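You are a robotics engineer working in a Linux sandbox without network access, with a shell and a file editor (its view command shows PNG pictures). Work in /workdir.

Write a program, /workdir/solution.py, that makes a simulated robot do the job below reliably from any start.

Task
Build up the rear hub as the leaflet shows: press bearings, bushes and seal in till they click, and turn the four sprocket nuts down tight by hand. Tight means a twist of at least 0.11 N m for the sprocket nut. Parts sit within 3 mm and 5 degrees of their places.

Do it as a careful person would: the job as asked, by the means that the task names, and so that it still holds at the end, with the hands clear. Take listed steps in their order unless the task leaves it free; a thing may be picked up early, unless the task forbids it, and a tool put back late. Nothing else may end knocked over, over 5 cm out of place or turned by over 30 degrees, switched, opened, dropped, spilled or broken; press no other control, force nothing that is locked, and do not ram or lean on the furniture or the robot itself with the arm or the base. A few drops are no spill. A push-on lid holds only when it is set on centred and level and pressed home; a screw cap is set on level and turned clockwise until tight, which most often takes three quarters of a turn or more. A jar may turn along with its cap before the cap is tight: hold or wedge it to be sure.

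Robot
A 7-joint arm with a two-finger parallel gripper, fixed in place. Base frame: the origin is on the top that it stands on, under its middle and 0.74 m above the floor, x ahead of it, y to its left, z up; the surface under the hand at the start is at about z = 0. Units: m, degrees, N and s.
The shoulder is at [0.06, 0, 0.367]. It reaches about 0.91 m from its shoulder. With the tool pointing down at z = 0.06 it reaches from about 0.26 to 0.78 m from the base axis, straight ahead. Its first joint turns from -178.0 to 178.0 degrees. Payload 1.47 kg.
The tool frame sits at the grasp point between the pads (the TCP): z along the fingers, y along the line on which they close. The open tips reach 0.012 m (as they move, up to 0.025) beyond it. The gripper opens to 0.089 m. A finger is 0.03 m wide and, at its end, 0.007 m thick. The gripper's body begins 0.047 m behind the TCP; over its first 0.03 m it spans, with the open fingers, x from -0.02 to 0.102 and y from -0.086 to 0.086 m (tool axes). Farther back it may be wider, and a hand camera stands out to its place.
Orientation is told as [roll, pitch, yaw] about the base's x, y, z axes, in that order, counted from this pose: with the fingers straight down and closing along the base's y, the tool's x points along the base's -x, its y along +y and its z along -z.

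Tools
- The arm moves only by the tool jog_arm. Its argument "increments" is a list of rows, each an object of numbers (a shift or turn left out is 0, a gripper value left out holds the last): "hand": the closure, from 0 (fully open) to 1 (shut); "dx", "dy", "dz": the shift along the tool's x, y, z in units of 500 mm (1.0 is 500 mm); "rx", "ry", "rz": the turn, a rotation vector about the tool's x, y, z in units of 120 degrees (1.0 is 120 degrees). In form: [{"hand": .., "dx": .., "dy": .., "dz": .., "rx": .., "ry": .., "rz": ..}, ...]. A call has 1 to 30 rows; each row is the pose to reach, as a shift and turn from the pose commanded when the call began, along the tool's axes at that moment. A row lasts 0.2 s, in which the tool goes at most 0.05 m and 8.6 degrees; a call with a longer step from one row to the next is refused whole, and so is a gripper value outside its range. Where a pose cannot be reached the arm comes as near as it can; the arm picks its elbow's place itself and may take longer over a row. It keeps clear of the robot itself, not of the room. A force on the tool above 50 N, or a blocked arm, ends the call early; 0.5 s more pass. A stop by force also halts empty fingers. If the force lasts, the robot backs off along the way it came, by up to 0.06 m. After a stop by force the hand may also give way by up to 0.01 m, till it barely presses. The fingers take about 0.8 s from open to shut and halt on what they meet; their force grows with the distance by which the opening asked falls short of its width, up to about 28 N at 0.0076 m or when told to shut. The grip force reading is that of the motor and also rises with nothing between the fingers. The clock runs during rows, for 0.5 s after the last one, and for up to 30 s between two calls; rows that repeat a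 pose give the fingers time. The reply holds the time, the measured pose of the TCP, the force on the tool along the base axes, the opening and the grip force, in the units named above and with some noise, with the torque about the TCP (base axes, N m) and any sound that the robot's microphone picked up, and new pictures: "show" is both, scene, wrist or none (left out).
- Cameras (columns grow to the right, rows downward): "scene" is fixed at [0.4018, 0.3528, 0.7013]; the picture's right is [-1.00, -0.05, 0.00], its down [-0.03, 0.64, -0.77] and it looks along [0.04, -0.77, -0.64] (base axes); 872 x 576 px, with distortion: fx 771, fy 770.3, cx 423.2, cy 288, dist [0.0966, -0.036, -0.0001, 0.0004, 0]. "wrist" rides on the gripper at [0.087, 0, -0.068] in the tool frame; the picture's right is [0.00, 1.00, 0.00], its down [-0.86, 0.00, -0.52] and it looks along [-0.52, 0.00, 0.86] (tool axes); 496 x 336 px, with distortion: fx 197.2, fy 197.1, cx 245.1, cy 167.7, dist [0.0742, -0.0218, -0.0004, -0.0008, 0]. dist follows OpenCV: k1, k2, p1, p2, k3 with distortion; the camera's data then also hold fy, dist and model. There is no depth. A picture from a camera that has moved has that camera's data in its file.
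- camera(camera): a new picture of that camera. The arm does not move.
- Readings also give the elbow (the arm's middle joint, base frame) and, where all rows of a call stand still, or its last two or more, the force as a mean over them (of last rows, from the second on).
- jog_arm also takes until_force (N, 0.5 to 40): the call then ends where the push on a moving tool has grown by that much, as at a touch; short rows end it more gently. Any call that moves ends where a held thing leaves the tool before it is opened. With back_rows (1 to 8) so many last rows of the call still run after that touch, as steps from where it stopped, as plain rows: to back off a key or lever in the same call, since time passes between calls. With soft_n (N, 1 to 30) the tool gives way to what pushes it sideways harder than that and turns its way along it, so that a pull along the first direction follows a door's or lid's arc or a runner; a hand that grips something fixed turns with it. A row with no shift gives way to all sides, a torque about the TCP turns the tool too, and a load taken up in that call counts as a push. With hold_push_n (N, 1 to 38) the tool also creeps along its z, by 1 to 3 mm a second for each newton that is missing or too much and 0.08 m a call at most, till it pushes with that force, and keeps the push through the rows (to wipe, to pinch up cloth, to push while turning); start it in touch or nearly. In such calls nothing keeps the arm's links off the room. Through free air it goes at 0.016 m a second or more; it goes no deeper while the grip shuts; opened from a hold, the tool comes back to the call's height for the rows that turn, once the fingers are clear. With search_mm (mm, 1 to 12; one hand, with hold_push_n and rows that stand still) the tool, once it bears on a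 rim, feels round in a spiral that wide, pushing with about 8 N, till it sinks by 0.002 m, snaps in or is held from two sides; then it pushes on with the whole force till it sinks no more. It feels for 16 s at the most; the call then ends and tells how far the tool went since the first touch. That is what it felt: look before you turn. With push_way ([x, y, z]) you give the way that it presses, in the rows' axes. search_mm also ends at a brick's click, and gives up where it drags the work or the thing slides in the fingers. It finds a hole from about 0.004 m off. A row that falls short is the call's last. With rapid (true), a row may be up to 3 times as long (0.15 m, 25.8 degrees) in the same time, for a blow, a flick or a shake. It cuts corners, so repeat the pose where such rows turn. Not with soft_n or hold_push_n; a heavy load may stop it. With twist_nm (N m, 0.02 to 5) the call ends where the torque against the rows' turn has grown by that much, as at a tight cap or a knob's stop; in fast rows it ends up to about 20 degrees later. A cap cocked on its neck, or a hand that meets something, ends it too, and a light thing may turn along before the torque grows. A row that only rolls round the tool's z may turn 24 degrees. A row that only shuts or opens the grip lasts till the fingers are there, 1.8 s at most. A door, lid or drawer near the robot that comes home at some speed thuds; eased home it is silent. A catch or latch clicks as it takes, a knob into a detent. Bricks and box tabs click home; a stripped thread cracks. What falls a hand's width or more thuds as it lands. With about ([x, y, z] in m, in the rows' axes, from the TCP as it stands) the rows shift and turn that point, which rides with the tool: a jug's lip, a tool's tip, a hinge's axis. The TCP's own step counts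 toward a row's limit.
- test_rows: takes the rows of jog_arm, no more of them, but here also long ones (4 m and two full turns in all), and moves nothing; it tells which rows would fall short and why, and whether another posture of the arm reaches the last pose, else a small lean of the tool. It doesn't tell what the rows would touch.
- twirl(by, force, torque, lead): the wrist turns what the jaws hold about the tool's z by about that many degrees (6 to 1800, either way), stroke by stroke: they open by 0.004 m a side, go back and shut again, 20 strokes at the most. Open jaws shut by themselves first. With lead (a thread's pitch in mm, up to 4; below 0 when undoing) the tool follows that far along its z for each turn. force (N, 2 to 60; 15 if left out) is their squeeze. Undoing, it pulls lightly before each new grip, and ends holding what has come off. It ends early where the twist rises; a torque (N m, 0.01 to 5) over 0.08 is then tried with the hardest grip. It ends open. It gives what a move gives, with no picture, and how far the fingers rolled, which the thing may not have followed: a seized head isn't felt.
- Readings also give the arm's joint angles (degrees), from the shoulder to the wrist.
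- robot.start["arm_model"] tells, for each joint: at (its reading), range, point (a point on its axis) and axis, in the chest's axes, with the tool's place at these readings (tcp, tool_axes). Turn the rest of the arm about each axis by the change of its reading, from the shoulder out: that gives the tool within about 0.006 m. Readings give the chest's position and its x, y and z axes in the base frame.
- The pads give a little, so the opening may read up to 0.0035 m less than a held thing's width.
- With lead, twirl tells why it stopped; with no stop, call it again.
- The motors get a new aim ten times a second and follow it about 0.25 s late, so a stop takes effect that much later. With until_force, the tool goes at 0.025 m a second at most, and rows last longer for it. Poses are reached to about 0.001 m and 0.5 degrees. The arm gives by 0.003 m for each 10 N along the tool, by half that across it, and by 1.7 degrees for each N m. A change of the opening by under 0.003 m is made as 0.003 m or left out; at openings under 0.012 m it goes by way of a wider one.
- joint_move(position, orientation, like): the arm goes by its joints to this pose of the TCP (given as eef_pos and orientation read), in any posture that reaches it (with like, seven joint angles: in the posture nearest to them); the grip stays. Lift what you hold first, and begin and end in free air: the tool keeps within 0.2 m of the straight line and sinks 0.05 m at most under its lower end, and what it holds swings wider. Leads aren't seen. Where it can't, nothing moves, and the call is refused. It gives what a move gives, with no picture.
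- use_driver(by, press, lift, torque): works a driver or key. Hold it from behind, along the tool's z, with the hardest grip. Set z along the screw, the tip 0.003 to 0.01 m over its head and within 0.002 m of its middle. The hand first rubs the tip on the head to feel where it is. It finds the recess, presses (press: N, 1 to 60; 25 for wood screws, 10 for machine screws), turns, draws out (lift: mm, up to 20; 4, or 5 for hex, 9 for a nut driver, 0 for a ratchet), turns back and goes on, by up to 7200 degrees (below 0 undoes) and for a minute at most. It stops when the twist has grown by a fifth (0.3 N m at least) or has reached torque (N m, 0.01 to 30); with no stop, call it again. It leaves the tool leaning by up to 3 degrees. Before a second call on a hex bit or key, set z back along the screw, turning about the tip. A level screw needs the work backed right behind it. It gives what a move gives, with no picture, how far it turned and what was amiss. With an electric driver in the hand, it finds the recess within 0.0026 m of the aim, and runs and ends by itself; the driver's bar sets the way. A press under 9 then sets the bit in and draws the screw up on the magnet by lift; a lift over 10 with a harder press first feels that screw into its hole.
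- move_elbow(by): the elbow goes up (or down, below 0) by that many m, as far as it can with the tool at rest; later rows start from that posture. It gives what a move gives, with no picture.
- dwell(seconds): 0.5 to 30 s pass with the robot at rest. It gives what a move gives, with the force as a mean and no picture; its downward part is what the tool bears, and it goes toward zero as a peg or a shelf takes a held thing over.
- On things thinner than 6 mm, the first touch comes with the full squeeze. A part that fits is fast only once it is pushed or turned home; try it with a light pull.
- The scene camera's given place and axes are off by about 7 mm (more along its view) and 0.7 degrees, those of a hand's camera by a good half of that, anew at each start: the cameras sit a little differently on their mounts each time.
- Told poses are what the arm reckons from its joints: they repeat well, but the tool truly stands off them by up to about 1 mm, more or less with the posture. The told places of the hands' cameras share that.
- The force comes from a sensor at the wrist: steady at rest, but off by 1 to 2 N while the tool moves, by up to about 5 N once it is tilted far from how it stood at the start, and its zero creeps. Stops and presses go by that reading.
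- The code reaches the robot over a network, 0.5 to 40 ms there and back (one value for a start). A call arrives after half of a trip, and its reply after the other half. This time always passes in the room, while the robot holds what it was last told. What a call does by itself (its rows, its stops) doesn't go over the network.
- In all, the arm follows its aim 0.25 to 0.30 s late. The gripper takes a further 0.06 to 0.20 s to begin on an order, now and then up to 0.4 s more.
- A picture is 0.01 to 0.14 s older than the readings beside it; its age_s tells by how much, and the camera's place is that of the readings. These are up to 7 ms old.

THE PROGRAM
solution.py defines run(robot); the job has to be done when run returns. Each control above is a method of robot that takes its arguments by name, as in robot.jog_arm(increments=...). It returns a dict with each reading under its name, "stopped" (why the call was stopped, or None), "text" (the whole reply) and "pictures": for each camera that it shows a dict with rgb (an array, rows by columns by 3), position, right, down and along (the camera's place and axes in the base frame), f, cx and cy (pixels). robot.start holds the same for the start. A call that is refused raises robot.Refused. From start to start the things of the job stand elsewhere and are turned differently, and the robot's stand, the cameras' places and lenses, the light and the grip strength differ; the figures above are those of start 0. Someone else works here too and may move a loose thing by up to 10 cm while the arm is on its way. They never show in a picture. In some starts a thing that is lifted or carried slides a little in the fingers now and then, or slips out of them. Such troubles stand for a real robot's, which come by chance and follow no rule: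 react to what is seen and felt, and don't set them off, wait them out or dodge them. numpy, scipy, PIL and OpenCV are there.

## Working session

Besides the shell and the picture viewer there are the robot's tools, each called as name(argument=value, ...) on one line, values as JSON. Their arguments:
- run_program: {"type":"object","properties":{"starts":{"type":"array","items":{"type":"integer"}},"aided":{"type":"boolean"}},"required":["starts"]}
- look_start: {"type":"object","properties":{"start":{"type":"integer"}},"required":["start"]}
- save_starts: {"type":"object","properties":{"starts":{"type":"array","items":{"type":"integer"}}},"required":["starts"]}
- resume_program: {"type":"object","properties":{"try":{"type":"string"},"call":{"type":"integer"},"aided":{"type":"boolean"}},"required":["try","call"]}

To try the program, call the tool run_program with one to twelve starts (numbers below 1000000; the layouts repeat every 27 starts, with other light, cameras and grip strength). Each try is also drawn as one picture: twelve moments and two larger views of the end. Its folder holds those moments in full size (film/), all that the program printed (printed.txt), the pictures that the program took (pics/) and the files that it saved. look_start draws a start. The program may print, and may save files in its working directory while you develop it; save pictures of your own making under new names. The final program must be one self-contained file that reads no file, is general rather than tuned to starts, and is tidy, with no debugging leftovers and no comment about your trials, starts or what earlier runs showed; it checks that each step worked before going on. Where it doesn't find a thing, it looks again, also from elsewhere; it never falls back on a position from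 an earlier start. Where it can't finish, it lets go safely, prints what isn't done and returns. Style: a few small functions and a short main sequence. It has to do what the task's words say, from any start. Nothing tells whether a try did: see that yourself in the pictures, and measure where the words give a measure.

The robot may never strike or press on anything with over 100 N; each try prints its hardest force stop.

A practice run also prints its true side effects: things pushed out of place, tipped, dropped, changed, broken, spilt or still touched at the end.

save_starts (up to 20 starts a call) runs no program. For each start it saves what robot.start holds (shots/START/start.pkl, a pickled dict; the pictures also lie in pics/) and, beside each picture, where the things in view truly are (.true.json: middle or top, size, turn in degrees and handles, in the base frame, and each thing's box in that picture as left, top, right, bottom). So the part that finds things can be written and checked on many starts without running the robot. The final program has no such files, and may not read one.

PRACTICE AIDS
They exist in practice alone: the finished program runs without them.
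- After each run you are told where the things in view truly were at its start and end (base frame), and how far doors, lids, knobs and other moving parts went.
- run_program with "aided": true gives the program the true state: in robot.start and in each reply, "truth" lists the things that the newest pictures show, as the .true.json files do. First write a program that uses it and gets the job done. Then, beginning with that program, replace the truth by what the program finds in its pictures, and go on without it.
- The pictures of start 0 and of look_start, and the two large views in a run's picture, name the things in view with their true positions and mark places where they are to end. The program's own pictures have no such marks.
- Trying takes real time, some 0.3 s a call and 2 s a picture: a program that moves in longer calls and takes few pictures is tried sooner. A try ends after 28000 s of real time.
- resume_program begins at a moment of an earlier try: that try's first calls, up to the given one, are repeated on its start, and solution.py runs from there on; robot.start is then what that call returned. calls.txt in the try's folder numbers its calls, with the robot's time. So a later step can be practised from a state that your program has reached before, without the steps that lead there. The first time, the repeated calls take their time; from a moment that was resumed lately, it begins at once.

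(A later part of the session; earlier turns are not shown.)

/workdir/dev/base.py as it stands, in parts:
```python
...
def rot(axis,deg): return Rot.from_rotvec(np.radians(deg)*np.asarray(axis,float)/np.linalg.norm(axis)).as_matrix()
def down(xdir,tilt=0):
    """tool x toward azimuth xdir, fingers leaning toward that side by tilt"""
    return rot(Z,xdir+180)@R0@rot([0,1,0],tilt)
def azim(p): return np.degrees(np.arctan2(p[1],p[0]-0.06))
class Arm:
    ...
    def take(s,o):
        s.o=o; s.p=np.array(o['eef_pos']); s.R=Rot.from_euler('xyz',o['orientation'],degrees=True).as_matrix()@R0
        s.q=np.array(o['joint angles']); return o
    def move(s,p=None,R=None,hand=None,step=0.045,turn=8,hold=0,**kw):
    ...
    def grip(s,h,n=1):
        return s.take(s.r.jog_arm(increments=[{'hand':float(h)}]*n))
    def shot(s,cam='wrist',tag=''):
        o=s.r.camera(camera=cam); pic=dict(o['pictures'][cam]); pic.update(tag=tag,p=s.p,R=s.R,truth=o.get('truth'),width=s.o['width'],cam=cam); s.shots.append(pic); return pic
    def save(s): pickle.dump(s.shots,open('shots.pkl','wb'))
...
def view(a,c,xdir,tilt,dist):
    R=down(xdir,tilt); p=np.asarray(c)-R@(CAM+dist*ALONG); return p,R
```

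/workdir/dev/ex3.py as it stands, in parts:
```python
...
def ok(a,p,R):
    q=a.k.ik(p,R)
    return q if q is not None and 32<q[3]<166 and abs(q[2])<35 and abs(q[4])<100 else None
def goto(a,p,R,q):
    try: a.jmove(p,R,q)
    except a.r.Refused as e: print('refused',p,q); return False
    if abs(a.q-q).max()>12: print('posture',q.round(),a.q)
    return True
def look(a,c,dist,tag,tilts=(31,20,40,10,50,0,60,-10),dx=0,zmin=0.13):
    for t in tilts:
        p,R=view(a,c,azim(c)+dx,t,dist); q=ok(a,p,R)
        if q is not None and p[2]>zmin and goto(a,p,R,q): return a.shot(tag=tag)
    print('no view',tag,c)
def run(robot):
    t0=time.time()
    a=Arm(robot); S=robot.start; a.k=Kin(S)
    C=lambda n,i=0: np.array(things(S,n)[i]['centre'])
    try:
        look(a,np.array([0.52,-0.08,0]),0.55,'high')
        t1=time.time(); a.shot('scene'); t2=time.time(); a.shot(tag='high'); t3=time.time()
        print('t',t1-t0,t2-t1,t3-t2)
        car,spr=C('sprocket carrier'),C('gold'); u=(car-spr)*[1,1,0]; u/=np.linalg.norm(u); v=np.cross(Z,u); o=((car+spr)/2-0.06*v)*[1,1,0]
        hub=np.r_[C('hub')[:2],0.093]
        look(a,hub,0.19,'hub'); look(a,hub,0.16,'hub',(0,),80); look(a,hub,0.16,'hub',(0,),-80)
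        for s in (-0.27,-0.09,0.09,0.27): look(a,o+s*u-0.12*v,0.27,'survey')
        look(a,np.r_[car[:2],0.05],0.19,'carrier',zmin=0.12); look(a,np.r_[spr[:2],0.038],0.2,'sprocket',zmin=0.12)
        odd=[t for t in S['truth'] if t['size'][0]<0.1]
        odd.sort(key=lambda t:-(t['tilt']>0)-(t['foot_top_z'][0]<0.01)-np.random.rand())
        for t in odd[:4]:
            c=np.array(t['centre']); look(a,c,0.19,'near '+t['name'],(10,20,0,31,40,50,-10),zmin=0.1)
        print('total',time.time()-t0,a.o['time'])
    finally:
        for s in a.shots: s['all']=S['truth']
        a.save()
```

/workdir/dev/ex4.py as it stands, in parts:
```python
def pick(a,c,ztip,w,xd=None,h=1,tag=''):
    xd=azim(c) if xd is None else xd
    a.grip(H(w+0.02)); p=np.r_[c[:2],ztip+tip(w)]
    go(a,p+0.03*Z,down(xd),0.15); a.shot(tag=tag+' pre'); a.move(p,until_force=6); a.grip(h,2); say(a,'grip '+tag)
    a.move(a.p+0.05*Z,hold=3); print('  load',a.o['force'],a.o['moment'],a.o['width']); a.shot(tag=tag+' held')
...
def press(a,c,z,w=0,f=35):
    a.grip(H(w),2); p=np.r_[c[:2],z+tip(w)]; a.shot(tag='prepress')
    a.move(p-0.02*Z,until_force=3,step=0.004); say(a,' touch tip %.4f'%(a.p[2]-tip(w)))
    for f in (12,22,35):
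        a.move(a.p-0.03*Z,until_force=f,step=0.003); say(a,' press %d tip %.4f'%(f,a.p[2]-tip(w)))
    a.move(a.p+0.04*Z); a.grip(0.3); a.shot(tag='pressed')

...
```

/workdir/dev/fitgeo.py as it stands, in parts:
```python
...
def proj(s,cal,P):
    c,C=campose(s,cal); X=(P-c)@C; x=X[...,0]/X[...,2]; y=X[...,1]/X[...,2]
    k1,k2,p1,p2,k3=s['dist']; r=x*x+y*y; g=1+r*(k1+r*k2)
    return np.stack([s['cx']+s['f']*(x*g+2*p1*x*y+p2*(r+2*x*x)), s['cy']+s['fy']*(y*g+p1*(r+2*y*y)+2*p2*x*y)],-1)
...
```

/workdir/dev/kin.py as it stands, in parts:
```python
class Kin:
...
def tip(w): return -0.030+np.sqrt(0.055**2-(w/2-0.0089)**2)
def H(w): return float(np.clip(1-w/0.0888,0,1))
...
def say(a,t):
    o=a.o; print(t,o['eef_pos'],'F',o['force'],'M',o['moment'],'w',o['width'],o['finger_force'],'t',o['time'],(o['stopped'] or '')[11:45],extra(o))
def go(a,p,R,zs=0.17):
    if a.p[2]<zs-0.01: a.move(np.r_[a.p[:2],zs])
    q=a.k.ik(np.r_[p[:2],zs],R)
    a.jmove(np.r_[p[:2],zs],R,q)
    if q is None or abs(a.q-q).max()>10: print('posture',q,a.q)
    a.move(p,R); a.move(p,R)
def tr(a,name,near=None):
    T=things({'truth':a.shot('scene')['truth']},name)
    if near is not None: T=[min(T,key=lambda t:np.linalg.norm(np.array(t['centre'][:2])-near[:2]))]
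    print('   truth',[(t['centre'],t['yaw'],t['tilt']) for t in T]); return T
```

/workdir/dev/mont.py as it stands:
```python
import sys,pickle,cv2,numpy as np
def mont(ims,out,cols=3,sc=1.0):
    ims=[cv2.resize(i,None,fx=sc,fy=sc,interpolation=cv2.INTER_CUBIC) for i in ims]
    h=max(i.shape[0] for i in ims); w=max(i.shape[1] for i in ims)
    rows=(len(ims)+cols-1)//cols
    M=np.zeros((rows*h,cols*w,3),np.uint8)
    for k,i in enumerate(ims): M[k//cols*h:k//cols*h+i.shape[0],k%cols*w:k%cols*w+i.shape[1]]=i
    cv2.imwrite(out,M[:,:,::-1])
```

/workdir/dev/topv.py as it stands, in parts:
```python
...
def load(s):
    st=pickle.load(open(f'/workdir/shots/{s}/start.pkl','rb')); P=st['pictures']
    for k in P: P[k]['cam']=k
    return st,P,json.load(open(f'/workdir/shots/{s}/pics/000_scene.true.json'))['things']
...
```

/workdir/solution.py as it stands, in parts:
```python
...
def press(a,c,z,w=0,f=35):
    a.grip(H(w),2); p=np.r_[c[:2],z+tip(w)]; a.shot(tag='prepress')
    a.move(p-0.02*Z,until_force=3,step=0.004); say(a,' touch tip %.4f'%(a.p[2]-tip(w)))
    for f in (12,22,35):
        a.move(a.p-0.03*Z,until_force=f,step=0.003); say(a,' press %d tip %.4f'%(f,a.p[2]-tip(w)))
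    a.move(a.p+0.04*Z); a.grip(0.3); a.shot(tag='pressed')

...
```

```bash
cd /workdir; d=$(ls -d runs/* | tail -1); echo $d; cut -c1-200 $d/printed.txt | head -16; tail -2 $d/calls.txt
```

```text
runs/008_start9
tilt grip [0.4359, -0.6348, 0.0505] F [0.4, 0.4, 0.2] M [-0.06, 0.03, -0.03] w 0.0244 27.9 t 170.5  
staged [0.3181, -0.486, 0.0503] F [0.5, 0.4, 0.6] M [-0.03, 0.04, -0.02] w 0.0244 27.9 t 178.7 row 4: the force on the tool chang 
   truth [([0.32, -0.489, 0.028], -51.0, 0)]
grip bush [0.3197, -0.4885, 0.0515] F [0.2, 0.4, -0.3] M [-0.05, 0.03, 0.0] w 0.0244 27.5 t 189.0  
  load [0.1, 0.3, -0.1] [-0.04, 0.02, 0.0] 0.0244
put bush tip 0.0998 [0.4467, -0.2853, 0.1247] F [0.1, 0.7, 0.6] M [-0.02, 0.09, -0.02] w 0.0244 28.1 t 196.5 row 5: the force on the tool chang 
 touch tip 0.1095 [0.4471, -0.2863, 0.1338] F [0.2, 0.0, -0.1] M [0.0, 0.02, -0.01] w 0.0 23.1 t 202.1 row 7: the force on the tool chang 
 press 12 tip 0.0965 [0.4475, -0.2866, 0.1208] F [-0.2, 0.5, 1.6] M [-0.01, 0.05, 0.0] w 0.0 22.1 t 204.2 row 8: the force on the tool chang 
 press 22 tip 0.0958 [0.4476, -0.2864, 0.1201] F [0.2, 0.4, 0.1] M [-0.06, 0.03, -0.01] w 0.0 22.6 t 205.8 row 5: the force on the tool chang heard: snap
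 press 35 tip 0.0954 [0.4478, -0.2866, 0.1197] F [0.5, 0.3, 2.0] M [-0.05, 0.03, 0.0] w 0.0 21.9 t 207.7 row 7: the force on the tool chang 
grip carrier [0.566, -0.4529, 0.0698] F [-0.7, -1.9, 2.0] M [0.02, -0.11, -0.06] w 0.058 28.2 t 218.4  
  load [0.4, 0.5, -6.0] [-0.08, 0.05, -0.01] 0.058
put carrier tip 0.1092 [0.4041, -0.2813, 0.1308] F [0.3, 0.5, -5.0] M [-0.03, 0.03, 0.0] w 0.058 28.0 t 230.7 row 10: the force on the tool chan 
   truth [([0.404, -0.281, 0.104], -51.0, 0)]
grip blue [0.4641, -0.5259, 0.0487] F [0.1, 0.3, 0.3] M [-0.05, 0.01, 0.0] w 0.0465 27.7 t 241.5  
  load [0.5, 0.3, -1.1] [-0.05, 0.08, 0.0] 0.0465
234 262.8 s camera
235 262.8 s camera
```

```bash
cd /workdir; python3 - <<'E'
import sys; sys.path.insert(0,'/workdir/dev')
from mont import *
S=pickle.load(open(f'/workdir/runs/008_start9/shots.pkl','rb'))
print([(i,s['tag']) for i,s in enumerate(S)])
W=[S[i]['rgb'][90:290,145:345] for i in (1,5,6,7,9,11,14,15,16,17)]
mont(W,'/workdir/v/a.png',5,1.6)
sys.path.insert(0,'dev')
from fitgeo import proj
ims=[]
for i in (10,12,18):
    s=S[i]; u=proj(s,None,np.array([0.404,-0.281,0.28 if i==10 else 0.1])).astype(int); ims.append(s['rgb'][max(0,u[1]-65):u[1]+65,u[0]-65:u[0]+65])
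mont(ims,'/workdir/v/b.png',3,3.5)
E
```

```text
[(0, 'tilt pre'), (1, 'tilt held'), (2, ''), (3, 'bush pre'), (4, 'bush held'), (5, 'bush over'), (6, 'prepress'), (7, 'pressed'), (8, 'carrier pre'), (9, 'carrier held'), (10, 'carrier up'), (11, 'carrier over'), (12, ''), (13, 'blue pre'), (14, 'blue held'), (15, 'blue over'), (16, 'prepress'), (17, 'pressed'), (18, '')]
```

View /workdir/v/a.png

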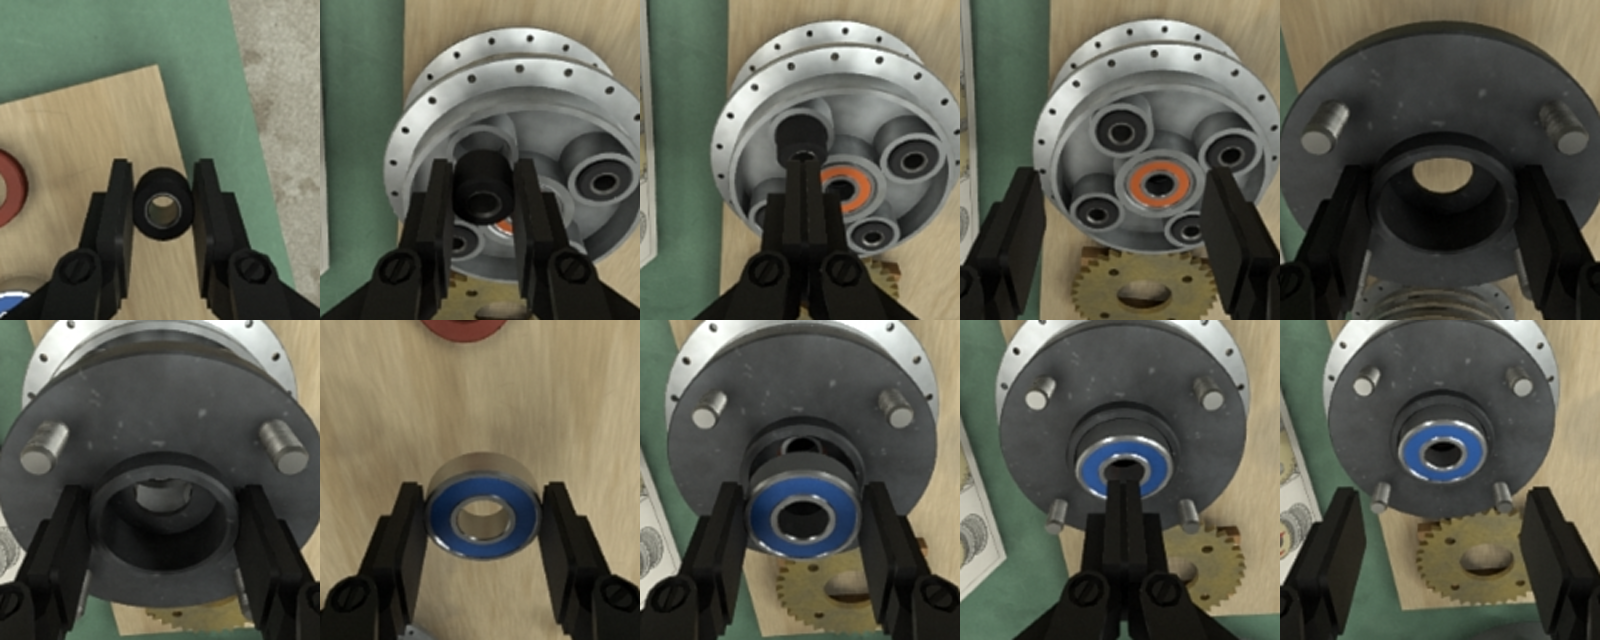

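View /workdir/v/b.png

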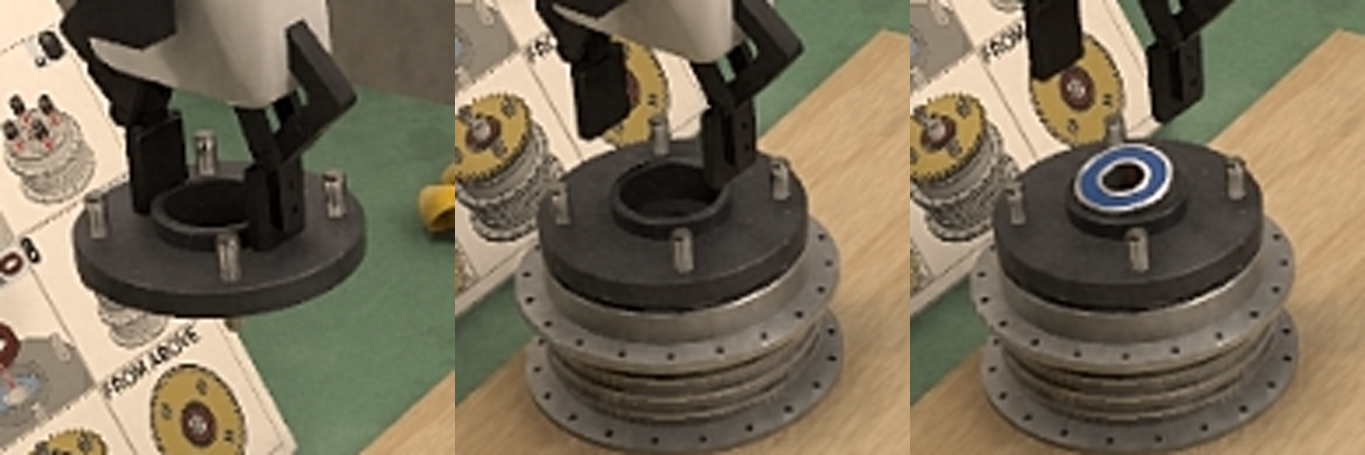

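```bash
cd /workdir
awk '$2>210 && $2<236' runs/008_start9/calls.txt | tr '\n' ';'; python3 - <<'E'
s=open('/workdir/dev/ex4.py').read()
s=s[:s.index('def run')]
s+='''
def ins(a,c,ztouch,w,xd,tag,f=10):
    p=np.r_[c[:2],ztouch+tip(w)]
    go(a,p+0.012*Z,down(xd),0.19); a.shot(tag=tag+' over'); a.move(p+0.002*Z)
    a.take(a.r.jog_arm(increments=[{}]*2,hold_push_n=f,search_mm=3)); say(a,'search %s tip %.4f'%(tag,a.p[2]-tip(w))); print('   ',a.o['stopped'])
def rel(a,w): a.grip(H(w+0.008),2); say(a,' rel'); a.move(a.p+0.025*Z)
def run(robot):
    a=Arm(robot); S=robot.start; a.k=Kin(S)
    try:
        hub=np.array([0.4043,-0.2812,0.093]); hy=39.1; xd=hy-90
        a.grip(H(0.04),2); a.move(a.p-0.04*Z,until_force=35,step=0.004); say(a,'press carrier tip %.4f'%(a.p[2]-tip(.04))); a.move(a.p+0.03*Z); tr(a,'sprocket carrier')
        pick(a,np.array([0.464,-0.526,0]),0.026,0.047,xd=xd,tag='blue'); ins(a,hub,0.125,0.047,xd,'blue'); rel(a,.047); press(a,hub,0.105); tr(a,'blue')
        c=np.array([0.519,-0.581,0]); a.grip(H(0.06)); p=np.r_[c[:2],0.022+tip(0.047)]
        go(a,p+0.02*Z,down(azim(c)),0.12); a.move(p)
        for w in (0.046,0.043,0.04,0): a.grip(H(w),2); say(a,'seal grip %.3f'%w)
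        a.move(a.p+0.04*Z); a.move(np.r_[0.47,-0.48,0.12]); a.shot(tag='seal held')
        ins(a,hub,0.121,0.047,xd,'seal'); rel(a,.047); press(a,hub,0.115,0.02); tr(a,'seal')
        u=rot(Z,-45)@[1,0,0]; c=np.array([0.2412,-0.1622,0])+0.0503*u
        pick(a,c,0.032,0.05,xd=-135,tag='sprocket')
        u=rot(Z,xd)@[1,0,0]; ins(a,hub+0.0503*u,0.128,0.05,xd-90,'sprocket',8); rel(a,.05); a.shot(tag='spr on'); tr(a,'gold')
        pick(a,np.array([0.19,-0.374,0]),0.0235,0.017,xd=1-90,tag='nut')
        c=hub+0.052*rot(Z,hy+45+180)@[1,0,0]; ins(a,c,0.1335,0.017,xd,'nut',4); tr(a,'nut',c)
        for k in range(3):
            a.take(a.r.twirl(by=720,torque=0.15,lead=1.5)); say(a,'twirl tip %.4f'%(a.p[2]-tip(.017))); print(a.o['text'].split('chest axes')[1][40:],a.q); tr(a,'nut',c)
    finally: a.save()
'''
open('/workdir/dev/ex5.py','w').write(s)
E
cat dev/base.py dev/kin.py dev/ex5.py > solution.py
```

```text
187 210.9 s jog_arm;188 213.0 s joint_move;189 214.1 s jog_arm;190 214.8 s jog_arm;191 214.8 s camera;192 216.6 s jog_arm;193 218.4 s jog_arm;194 219.9 s jog_arm;195 220.0 s camera;196 220.9 s jog_arm;197 223.0 s joint_move;198 224.3 s jog_arm;199 225.0 s jog_arm;200 225.0 s camera;201 226.2 s joint_move;202 227.2 s jog_arm;203 227.9 s jog_arm;204 227.9 s camera;205 230.7 s jog_arm;206 231.8 s jog_arm;207 232.6 s jog_arm;208 232.6 s camera;209 233.3 s jog_arm;
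```

resume_program(try="runs/008_start9", call=207, aided=true)

```text
start 9: the program crashed; ended at 274 s after 34 calls; force stops 0; side effects: none; picture: runs/009_start9/film.png
truly, at the start (base frame, m): rear hub middle [0.404, -0.281, 0.056], turned 39.0 degrees; dark spacer tube middle [0.431, -0.454, 0.043], turned -148.0 degrees; sprocket carrier middle [0.566, -0.452, 0.043], turned -45.0 degrees; short axle collar middle [0.294, -0.448, 0.03], turned -45.0 degrees; gold chain sprocket middle [0.241, -0.162, 0.035], turned -45.0 degrees; orange wheel bearing middle [0.354, -0.44, 0.024], turned 41.0 degrees; rubber drive bush middle [0.318, -0.491, 0.028], turned -15.0 degrees; rubber drive bush middle [0.391, -0.52, 0.028], turned -92.0 degrees; rubber drive bush middle [0.405, -0.617, 0.028], turned -129.0 degrees; rubber drive bush middle [0.438, -0.638, 0.028], turned -49.0 degrees; blue carrier bearing middle [0.464, -0.526, 0.025], turned -45.0 degrees; brown dust seal middle [0.519, -0.581, 0.022], turned -45.0 degrees; sprocket nut middle [0.084, -0.234, 0.024], turned -45.0 degrees; sprocket nut middle [0.125, -0.303, 0.024], turned 109.0 degrees; sprocket nut middle [0.121, -0.356, 0.006], turned 140.0 degrees; sprocket nut middle [0.19, -0.374, 0.024], turned 1.0 degrees
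truly, at the end (base frame, m): rear hub middle [0.404, -0.281, 0.056], turned 39.0 degrees; sprocket carrier middle [0.404, -0.281, 0.104], turned -51.0 degrees; short axle collar middle [0.294, -0.448, 0.03], turned -45.0 degrees; gold chain sprocket middle [0.241, -0.162, 0.035], turned -45.0 degrees; orange wheel bearing middle [0.404, -0.281, 0.087], turned 59.0 degrees; blue carrier bearing middle [0.404, -0.281, 0.105], turned -45.0 degrees; brown dust seal middle [0.519, -0.581, 0.022], turned -45.0 degrees; sprocket nut middle [0.084, -0.234, 0.024], turned -45.0 degrees; sprocket nut middle [0.125, -0.303, 0.024], turned 109.0 degrees; sprocket nut middle [0.121, -0.356, 0.006], turned 140.0 degrees; sprocket nut middle [0.19, -0.374, 0.024], turned 1.0 degrees; hub parts board middle [0.358, -0.349, 0.016], turned -45.0 degrees; hub leaflet middle [0.585, -0.133, 0.133], turned -48.0 degrees
press carrier tip 0.1195 [0.4048, -0.2815, 0.1434] F [-1.3, 1.4, 3.5] M [0.01, 0.01, 0.03] w 0.0396 0.7 t 236.5 row 10: the force on the tool chan 
   truth [([0.404, -0.281, 0.104], -51.0, 0)]
grip blue [0.4639, -0.5254, 0.0498] F [0.2, 0.4, 0.1] M [-0.07, 0.04, 0.0] w 0.0465 28.1 t 245.7  
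  load [0.2, 0.4, -1.2] [-0.05, 0.03, 0.0] 0.0465
search blue tip 0.1202 [0.4027, -0.2807, 0.1432] F [1.1, 0.5, 0.0] M [-0.06, 0.09, -0.02] w 0.0465 27.4 t 260.1 row 2: it sank and bears again, or the tool went since the first touch: [-0.0014, 0.0003, 0.0004]
    stopped in row 2: it sank and bears again, or is held from two sides; the commanded pose is now the measured one
 rel [0.4027, -0.2807, 0.1432] F [0.6, 0.2, 0.1] M [-0.04, 0.09, -0.01] w 0.0547 0.1 t 261.3  
 touch tip 0.1140 [0.4033, -0.2815, 0.1383] F [0.0, 0.6, 1.0] M [-0.02, 0.09, 0.0] w 0.0 21.3 t 266.1 row 9: the force on the tool chang 
 press 12 tip 0.1139 [0.4033, -0.2816, 0.1382] F [-0.1, 0.6, 1.7] M [-0.02, 0.11, 0.0] w 0.0 21.7 t 267.3 row 3: the force on the tool chang 
 press 22 tip 0.1129 [0.4033, -0.2816, 0.1372] F [0.1, 0.1, 0.1] M [-0.02, 0.02, -0.01] w 0.0 22.0 t 268.8 row 5: the force on the tool chang heard: snap
 press 35 tip 0.1125 [0.4035, -0.2817, 0.1368] F [-0.1, 0.2, 2.5] M [0.02, 0.08, 0.01] w 0.0 21.6 t 270.7 row 7: the force on the tool chang 
   truth [([0.404, -0.281, 0.105], -45.0, 0)]
Traceback (most recent call last):
  File "solution.py", line 114, in run
    go(a,p+0.02*Z,down(azim(c)),0.12); a.move(p)
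    ~~^^^^^^^^^^^^^^^^^^^^^^^^^^^^^^^
  File "solution.py", line 77, in go
    a.jmove(np.r_[p[:2],zs],R,q)
    ~~~~~~~^^^^^^^^^^^^^^^^^^^^^
  File "solution.py", line 33, in jmove
    return s.take(s.r.joint_move(position=[float(x) for x in p],orientation=[float(x) for x in e],**kw))
                  ~~~~~~~~~~~~~~^^^^^^^^^^^^^^^^^^^^^^^^^^^^^^^^^^^^^^^^^^^^^^^^^^^^^^^^^^^^^^^^^^^^^^^
Refused: it found no way there; nothing moved
```

```bash
cd /workdir; d=$(ls -d runs/* | tail -1); echo $d; cut -c1-260 $d/printed.txt | head -32; tail -2 $d/calls.txt
```

```text
runs/009_start9
press carrier tip 0.1195 [0.4048, -0.2815, 0.1434] F [-1.3, 1.4, 3.5] M [0.01, 0.01, 0.03] w 0.0396 0.7 t 236.5 row 10: the force on the tool chan 
   truth [([0.404, -0.281, 0.104], -51.0, 0)]
grip blue [0.4639, -0.5254, 0.0498] F [0.2, 0.4, 0.1] M [-0.07, 0.04, 0.0] w 0.0465 28.1 t 245.7  
  load [0.2, 0.4, -1.2] [-0.05, 0.03, 0.0] 0.0465
search blue tip 0.1202 [0.4027, -0.2807, 0.1432] F [1.1, 0.5, 0.0] M [-0.06, 0.09, -0.02] w 0.0465 27.4 t 260.1 row 2: it sank and bears again, or the tool went since the first touch: [-0.0014, 0.0003, 0.0004]
    stopped in row 2: it sank and bears again, or is held from two sides; the commanded pose is now the measured one
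 rel [0.4027, -0.2807, 0.1432] F [0.6, 0.2, 0.1] M [-0.04, 0.09, -0.01] w 0.0547 0.1 t 261.3  
 touch tip 0.1140 [0.4033, -0.2815, 0.1383] F [0.0, 0.6, 1.0] M [-0.02, 0.09, 0.0] w 0.0 21.3 t 266.1 row 9: the force on the tool chang 
 press 12 tip 0.1139 [0.4033, -0.2816, 0.1382] F [-0.1, 0.6, 1.7] M [-0.02, 0.11, 0.0] w 0.0 21.7 t 267.3 row 3: the force on the tool chang 
 press 22 tip 0.1129 [0.4033, -0.2816, 0.1372] F [0.1, 0.1, 0.1] M [-0.02, 0.02, -0.01] w 0.0 22.0 t 268.8 row 5: the force on the tool chang heard: snap
 press 35 tip 0.1125 [0.4035, -0.2817, 0.1368] F [-0.1, 0.2, 2.5] M [0.02, 0.08, 0.01] w 0.0 21.6 t 270.7 row 7: the force on the tool chang 
   truth [([0.404, -0.281, 0.105], -45.0, 0)]
Traceback (most recent call last):
  File "solution.py", line 114, in run
    go(a,p+0.02*Z,down(azim(c)),0.12); a.move(p)
    ~~^^^^^^^^^^^^^^^^^^^^^^^^^^^^^^^
  File "solution.py", line 77, in go
    a.jmove(np.r_[p[:2],zs],R,q)
    ~~~~~~~^^^^^^^^^^^^^^^^^^^^^
  File "solution.py", line 33, in jmove
    return s.take(s.r.joint_move(position=[float(x) for x in p],orientation=[float(x) for x in e],**kw))
                  ~~~~~~~~~~~~~~^^^^^^^^^^^^^^^^^^^^^^^^^^^^^^^^^^^^^^^^^^^^^^^^^^^^^^^^^^^^^^^^^^^^^^^
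Refused: it found no way there; nothing moved
239 272.8 s camera
240 274.1 s jog_arm
```

```bash
cd /workdir; python3 - <<'E'
s=open('/workdir/dev/ex5.py').read()
i=s.index("        c=np.array([0.519"); j=s.index("        for w in (0.046")
s=s[:i]+'''        c=np.array([0.519,-0.581,0.022]); R=down(azim(c),20); a.grip(H(0.06)); p=c-R@[-0.015+0.005,0,tip(0.047)]-0.001*Z
        go(a,p+0.03*Z,R,0.12); a.move(p,until_force=5); a.grip(1,2); say(a,'seal tilt grip'); a.move(a.p+0.04*Z); a.shot(tag='seal tilt')
        d=np.array([0.39,-0.5,0.022]); R2=down(azim(d),20); p2=d+R2@R.T@(p-c)
        go(a,p2+0.01*Z,R2,0.12); a.move(p2-0.004*Z,until_force=3,step=0.004); a.grip(H(0.06),2); a.move(a.p+0.03*Z)
        c=np.array(tr(a,'seal')[0]['centre']); p=np.r_[c[:2],0.022+tip(0.047)]; a.move(p+0.02*Z,down(azim(c))); a.move(p)
'''+s[j:].replace("a.move(np.r_[0.47,-0.48,0.12]); ","").replace("ins(a,hub,0.121,","ins(a,hub,0.124,")
s=s.replace("a.grip(H(0.04),2); a.move(a.p-0.04*Z,until_force=35,step=0.004); say(a,'press carrier tip %.4f'%(a.p[2]-tip(.04))); a.move(a.p+0.03*Z); tr(a,'sprocket carrier')","")
s=s.replace("ins(a,hub,0.125,0.047","ins(a,hub,0.128,0.047").replace("; print('   ',a.o['stopped'])","")
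s=s.replace("for f in (12,22,35)","for f in (35,)")
open('/workdir/dev/ex5.py','w').write(s)
E
cat dev/base.py dev/kin.py dev/ex5.py > solution.py
```

```text
(no output)
```

resume_program(try="runs/008_start9", call=207, aided=true)

```text
start 9: the program ran to its end; ended at 506 s after 110 calls; force stops 0; side effects: none; picture: runs/010_start9/film.png
truly, at the start (base frame, m): rear hub middle [0.404, -0.281, 0.056], turned 39.0 degrees; dark spacer tube middle [0.431, -0.454, 0.043], turned -148.0 degrees; sprocket carrier middle [0.566, -0.452, 0.043], turned -45.0 degrees; short axle collar middle [0.294, -0.448, 0.03], turned -45.0 degrees; gold chain sprocket middle [0.241, -0.162, 0.035], turned -45.0 degrees; orange wheel bearing middle [0.354, -0.44, 0.024], turned 41.0 degrees; rubber drive bush middle [0.318, -0.491, 0.028], turned -15.0 degrees; rubber drive bush middle [0.391, -0.52, 0.028], turned -92.0 degrees; rubber drive bush middle [0.405, -0.617, 0.028], turned -129.0 degrees; rubber drive bush middle [0.438, -0.638, 0.028], turned -49.0 degrees; blue carrier bearing middle [0.464, -0.526, 0.025], turned -45.0 degrees; brown dust seal middle [0.519, -0.581, 0.022], turned -45.0 degrees; sprocket nut middle [0.084, -0.234, 0.024], turned -45.0 degrees; sprocket nut middle [0.125, -0.303, 0.024], turned 109.0 degrees; sprocket nut middle [0.121, -0.356, 0.006], turned 140.0 degrees; sprocket nut middle [0.19, -0.374, 0.024], turned 1.0 degrees
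truly, at the end (base frame, m): rear hub middle [0.404, -0.281, 0.056], turned 39.0 degrees; dark spacer tube middle [0.405, -0.282, 0.055], turned -142.0 degrees; sprocket carrier middle [0.404, -0.281, 0.104], turned -51.0 degrees; short axle collar middle [0.294, -0.448, 0.03], turned -45.0 degrees; gold chain sprocket middle [0.404, -0.281, 0.112], turned -51.0 degrees; orange wheel bearing middle [0.404, -0.281, 0.087], turned 59.0 degrees; blue carrier bearing middle [0.404, -0.281, 0.105], turned -47.0 degrees; brown dust seal middle [0.404, -0.281, 0.116], turned -47.0 degrees; sprocket nut middle [0.084, -0.234, 0.024], turned -45.0 degrees; sprocket nut middle [0.125, -0.303, 0.024], turned 109.0 degrees; sprocket nut middle [0.121, -0.356, 0.006], turned 140.0 degrees; sprocket nut middle [0.399, -0.333, 0.121], turned 37.0 degrees; hub parts board middle [0.358, -0.349, 0.016], turned -45.0 degrees; hub leaflet middle [0.585, -0.133, 0.133], turned -48.0 degrees
.5  
seal grip 0.000 [0.3903, -0.5016, 0.0462] F [1.3, -1.1, 2.6] M [-0.05, 0.06, -0.01] w 0.0329 25.9 t 294.6  
search seal tip 0.1198 [0.4036, -0.2816, 0.1428] F [0.7, 0.4, 1.0] M [0.02, 0.03, -0.01] w 0.0465 28.1 t 308.3 row 2: it sank and bears again, or the tool went since the first touch: [-0.0006, -0.0002, 0.0002]
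 rel [0.4036, -0.2816, 0.1428] F [0.0, 0.0, 0.1] M [0.0, 0.01, 0.0] w 0.0552 0.1 t 309.5  
 touch tip 0.1221 [0.4039, -0.2819, 0.1471] F [0.4, 0.1, 0.5] M [-0.03, 0.07, -0.01] w 0.0205 0.1 t 313.5 row 7: the force on the tool chang 
 press 35 tip 0.1206 [0.4043, -0.2812, 0.1456] F [-0.8, 1.4, 2.0] M [0.0, 0.0, 0.01] w 0.02 0.0 t 315.5 row 7: the force on the tool chang heard: snap
   truth [([0.404, -0.281, 0.116], -47.0, 0)]
grip sprocket [0.2772, -0.1974, 0.055] F [-1.0, 1.8, 1.6] M [-0.25, -0.01, -0.06] w 0.0499 27.6 t 326.4  
  load [0.1, 0.3, -6.0] [-0.27, -0.2, 0.0] 0.0497
search sprocket tip 0.1201 [0.4355, -0.3208, 0.1427] F [0.3, 0.7, -3.9] M [-0.23, -0.12, -0.01] w 0.0497 27.3 t 338.3 row 2: it sank and bears again, or the tool went since the first touch: [-0.0015, 0.0006, -0.0075]
 rel [0.4355, -0.3209, 0.1427] F [0.2, 0.2, 0.1] M [-0.04, 0.03, -0.01] w 0.0575 0.1 t 339.6  
   truth [([0.404, -0.281, 0.112], -51.0, 0)]
grip nut [0.1907, -0.3742, 0.048] F [0.6, 0.3, 0.6] M [-0.07, 0.07, -0.01] w 0.0168 27.6 t 348.7  
  load [0.2, 0.1, -0.1] [-0.04, 0.03, -0.01] 0.0168
search nut tip 0.1292 [0.3989, -0.3332, 0.1542] F [0.2, -0.1, 0.9] M [-0.03, 0.09, -0.01] w 0.0168 28.0 t 371.2 row 2: it sank and bears again, or the tool went since the first touch: [-0.0001, 0.0001, -0.0001]
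   truth [([0.399, -0.333, 0.13], 39.0, 0)]
twirl tip 0.1259 [0.399, -0.3335, 0.1509] F [0.6, 0.3, 0.2] M [-0.06, 0.09, 0.01] w 0.0265 0.1 t 410.8  fingers rolled: 720.0 | strokes: 5
0, 0.0, 1.0]]
fingers rolled: 720.0
strokes: 5 [  3.9  26.8 -49.5 125.3  32.3  41.6 163.9]
   truth [([0.399, -0.333, 0.127], 39.0, 0)]
twirl tip 0.1216 [0.3986, -0.3332, 0.1466] F [0.7, 0.0, 0.4] M [-0.01, 0.11, 0.0] w 0.0265 0.2 t 458.5  fingers rolled: 720.0 | strokes: 5
0, 0.0, 1.0]]
fingers rolled: 720.0
strokes: 5 [  5.6  28.1 -51.  125.6  35.   41.2 162.5]
   truth [([0.399, -0.333, 0.124], 38.0, 0)]
twirl tip 0.1201 [0.3987, -0.3334, 0.1451] F [0.5, 0.2, 0.4] M [-0.03, 0.09, -0.01] w 0.0265 0.1 t 506.2  fingers rolled: 720.0 | strokes: 5
0, 0.0, 1.0]]
fingers rolled: 720.0
strokes: 5 [  6.4  28.9 -51.8 125.7  36.3  41.1 162.4]
   truth [([0.399, -0.333, 0.121], 37.0, 0)]
```

```bash
cd /workdir; d=$(ls -d runs/* | tail -1); echo $d; cut -c1-260 $d/printed.txt | head -24; tail -2 $d/calls.txt
```

```text
runs/010_start9
grip blue [0.4643, -0.526, 0.0493] F [0.4, 0.4, 0.3] M [-0.06, 0.06, 0.01] w 0.0465 27.8 t 240.8  
  load [0.5, 0.1, -1.2] [-0.02, 0.07, -0.01] 0.0465
search blue tip 0.1202 [0.403, -0.281, 0.1432] F [0.8, 0.4, -0.1] M [-0.04, 0.11, -0.02] w 0.0465 27.7 t 256.8 row 2: it sank and bears again, or the tool went since the first touch: [-0.001, 0.0001, 0.0003]
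 rel [0.403, -0.281, 0.1432] F [0.3, 0.3, -0.3] M [-0.05, 0.04, -0.01] w 0.0547 0.1 t 257.9  
 touch tip 0.1138 [0.404, -0.281, 0.1381] F [-0.2, 0.6, 1.1] M [-0.02, 0.04, 0.0] w 0.0 22.4 t 262.6 row 10: the force on the tool chan 
 press 35 tip 0.1125 [0.4041, -0.2811, 0.1368] F [-0.5, 0.7, 1.4] M [-0.02, 0.04, -0.01] w 0.0 23.3 t 264.5 row 7: the force on the tool chang heard: snap
   truth [([0.404, -0.281, 0.105], -46.0, 0)]
seal tilt grip [0.5198, -0.5827, 0.0469] F [-0.2, 0.6, 2.5] M [-0.02, 0.1, -0.03] w 0.0331 23.5 t 277.6  
   truth [([0.39, -0.501, 0.022], -52.0, 0)]
seal grip 0.046 [0.3901, -0.5015, 0.0445] F [0.3, 0.4, 0.3] M [-0.07, 0.04, 0.0] w 0.0465 0.1 t 291.2  
seal grip 0.043 [0.3903, -0.5016, 0.0451] F [0.3, 0.4, 0.8] M [-0.06, 0.01, 0.0] w 0.0437 2.6 t 292.4  
seal grip 0.040 [0.3902, -0.5016, 0.0456] F [0.3, 0.4, 1.2] M [-0.04, 0.04, 0.0] w 0.0416 4.5 t 293.5  
seal grip 0.000 [0.3903, -0.5016, 0.0462] F [1.3, -1.1, 2.6] M [-0.05, 0.06, -0.01] w 0.0329 25.9 t 294.6  
search seal tip 0.1198 [0.4036, -0.2816, 0.1428] F [0.7, 0.4, 1.0] M [0.02, 0.03, -0.01] w 0.0465 28.1 t 308.3 row 2: it sank and bears again, or the tool went since the first touch: [-0.0006, -0.0002, 0.0002]
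 rel [0.4036, -0.2816, 0.1428] F [0.0, 0.0, 0.1] M [0.0, 0.01, 0.0] w 0.0552 0.1 t 309.5  
 touch tip 0.1221 [0.4039, -0.2819, 0.1471] F [0.4, 0.1, 0.5] M [-0.03, 0.07, -0.01] w 0.0205 0.1 t 313.5 row 7: the force on the tool chang 
 press 35 tip 0.1206 [0.4043, -0.2812, 0.1456] F [-0.8, 1.4, 2.0] M [0.0, 0.0, 0.01] w 0.02 0.0 t 315.5 row 7: the force on the tool chang heard: snap
   truth [([0.404, -0.281, 0.116], -47.0, 0)]
grip sprocket [0.2772, -0.1974, 0.055] F [-1.0, 1.8, 1.6] M [-0.25, -0.01, -0.06] w 0.0499 27.6 t 326.4  
  load [0.1, 0.3, -6.0] [-0.27, -0.2, 0.0] 0.0497
search sprocket tip 0.1201 [0.4355, -0.3208, 0.1427] F [0.3, 0.7, -3.9] M [-0.23, -0.12, -0.01] w 0.0497 27.3 t 338.3 row 2: it sank and bears again, or the tool went since the first touch: [-0.0015, 0.0006, -0.0075]
 rel [0.4355, -0.3209, 0.1427] F [0.2, 0.2, 0.1] M [-0.04, 0.03, -0.01] w 0.0575 0.1 t 339.6  
   truth [([0.404, -0.281, 0.112], -51.0, 0)]
grip nut [0.1907, -0.3742, 0.048] F [0.6, 0.3, 0.6] M [-0.07, 0.07, -0.01] w 0.0168 27.6 t 348.7  
316 506.2 s twirl
317 506.3 s camera
```

```bash
cd /workdir
python3 - <<'E'
s=open('/workdir/dev/ex3.py').read()
s=s.replace("t1=time.time(); a.shot('scene'); t2=time.time(); a.shot(tag='high'); t3=time.time()\n        print('t',t1-t0,t2-t1,t3-t2)\n","pass\n").replace("look(a,np.array([0.52,-0.08,0]),0.55,'high')","pass")
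s=s.replace("look(a,hub,0.19,'hub'); look(a,hub,0.16,'hub',(0,),80); look(a,hub,0.16,'hub',(0,),-80)","look(a,hub,0.23,'hub',(0,)); look(a,hub,0.16,'hub',(0,),110); look(a,hub,0.16,'hub',(0,),-110)")
s=s.replace("look(a,np.r_[car[:2],0.05],0.19,'carrier',zmin=0.12); look(a,np.r_[spr[:2],0.038],0.2,'sprocket',zmin=0.12)","look(a,np.r_[car[:2],0.05],0.19,'carrier',(0,10,20,31),zmin=0.11); look(a,np.r_[spr[:2],0.038],0.21,'sprocket',(0,10,20,31),zmin=0.11)")
s=s.replace("odd[:4]","odd[:5]").replace("c=np.array(t['centre']); look(a,c,0.19,'near '+t['name'],(10,20,0,31,40,50,-10),zmin=0.1)","""c=np.array(t['centre']); look2(a,c,'near '+t['name'],0)
            if t['tilt']>0: look2(a,c,'near '+t['name'],1)""")
s=s.replace("def run","""def look2(a,c,tag,side):
    r=c-[0.06,0,0]; r[2]=0; r/=np.linalg.norm(r)
    for back in (0,0.04,0.08,0.12):
      for t in (0,15,31,45):
        for dx in ((70,-70,40,-40,0) if side else (0,)):
            p,R=view(a,c+r*back*(1 if np.hypot(c[0]-.06,c[1])<0.45 else -1)+side*(dx==0)*0.07*np.cross(Z,r),azim(c)+dx,t,0.19); q=ok(a,p,R)
            if q is not None and p[2]>0.09 and goto(a,p,R,q): return a.shot(tag=tag)
    print('no view',tag,c)
def run""").replace("    if abs(a.q-q).max()>12: print('posture',q.round(),a.q)\n","    if abs(a.q-q).max()>30: print('posture',q.round(),a.q)\n")
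open('/workdir/dev/ex3.py','w').write(s)
E
cat dev/base.py dev/kin.py dev/ex3.py > solution.py
```

```text
(no output)
```

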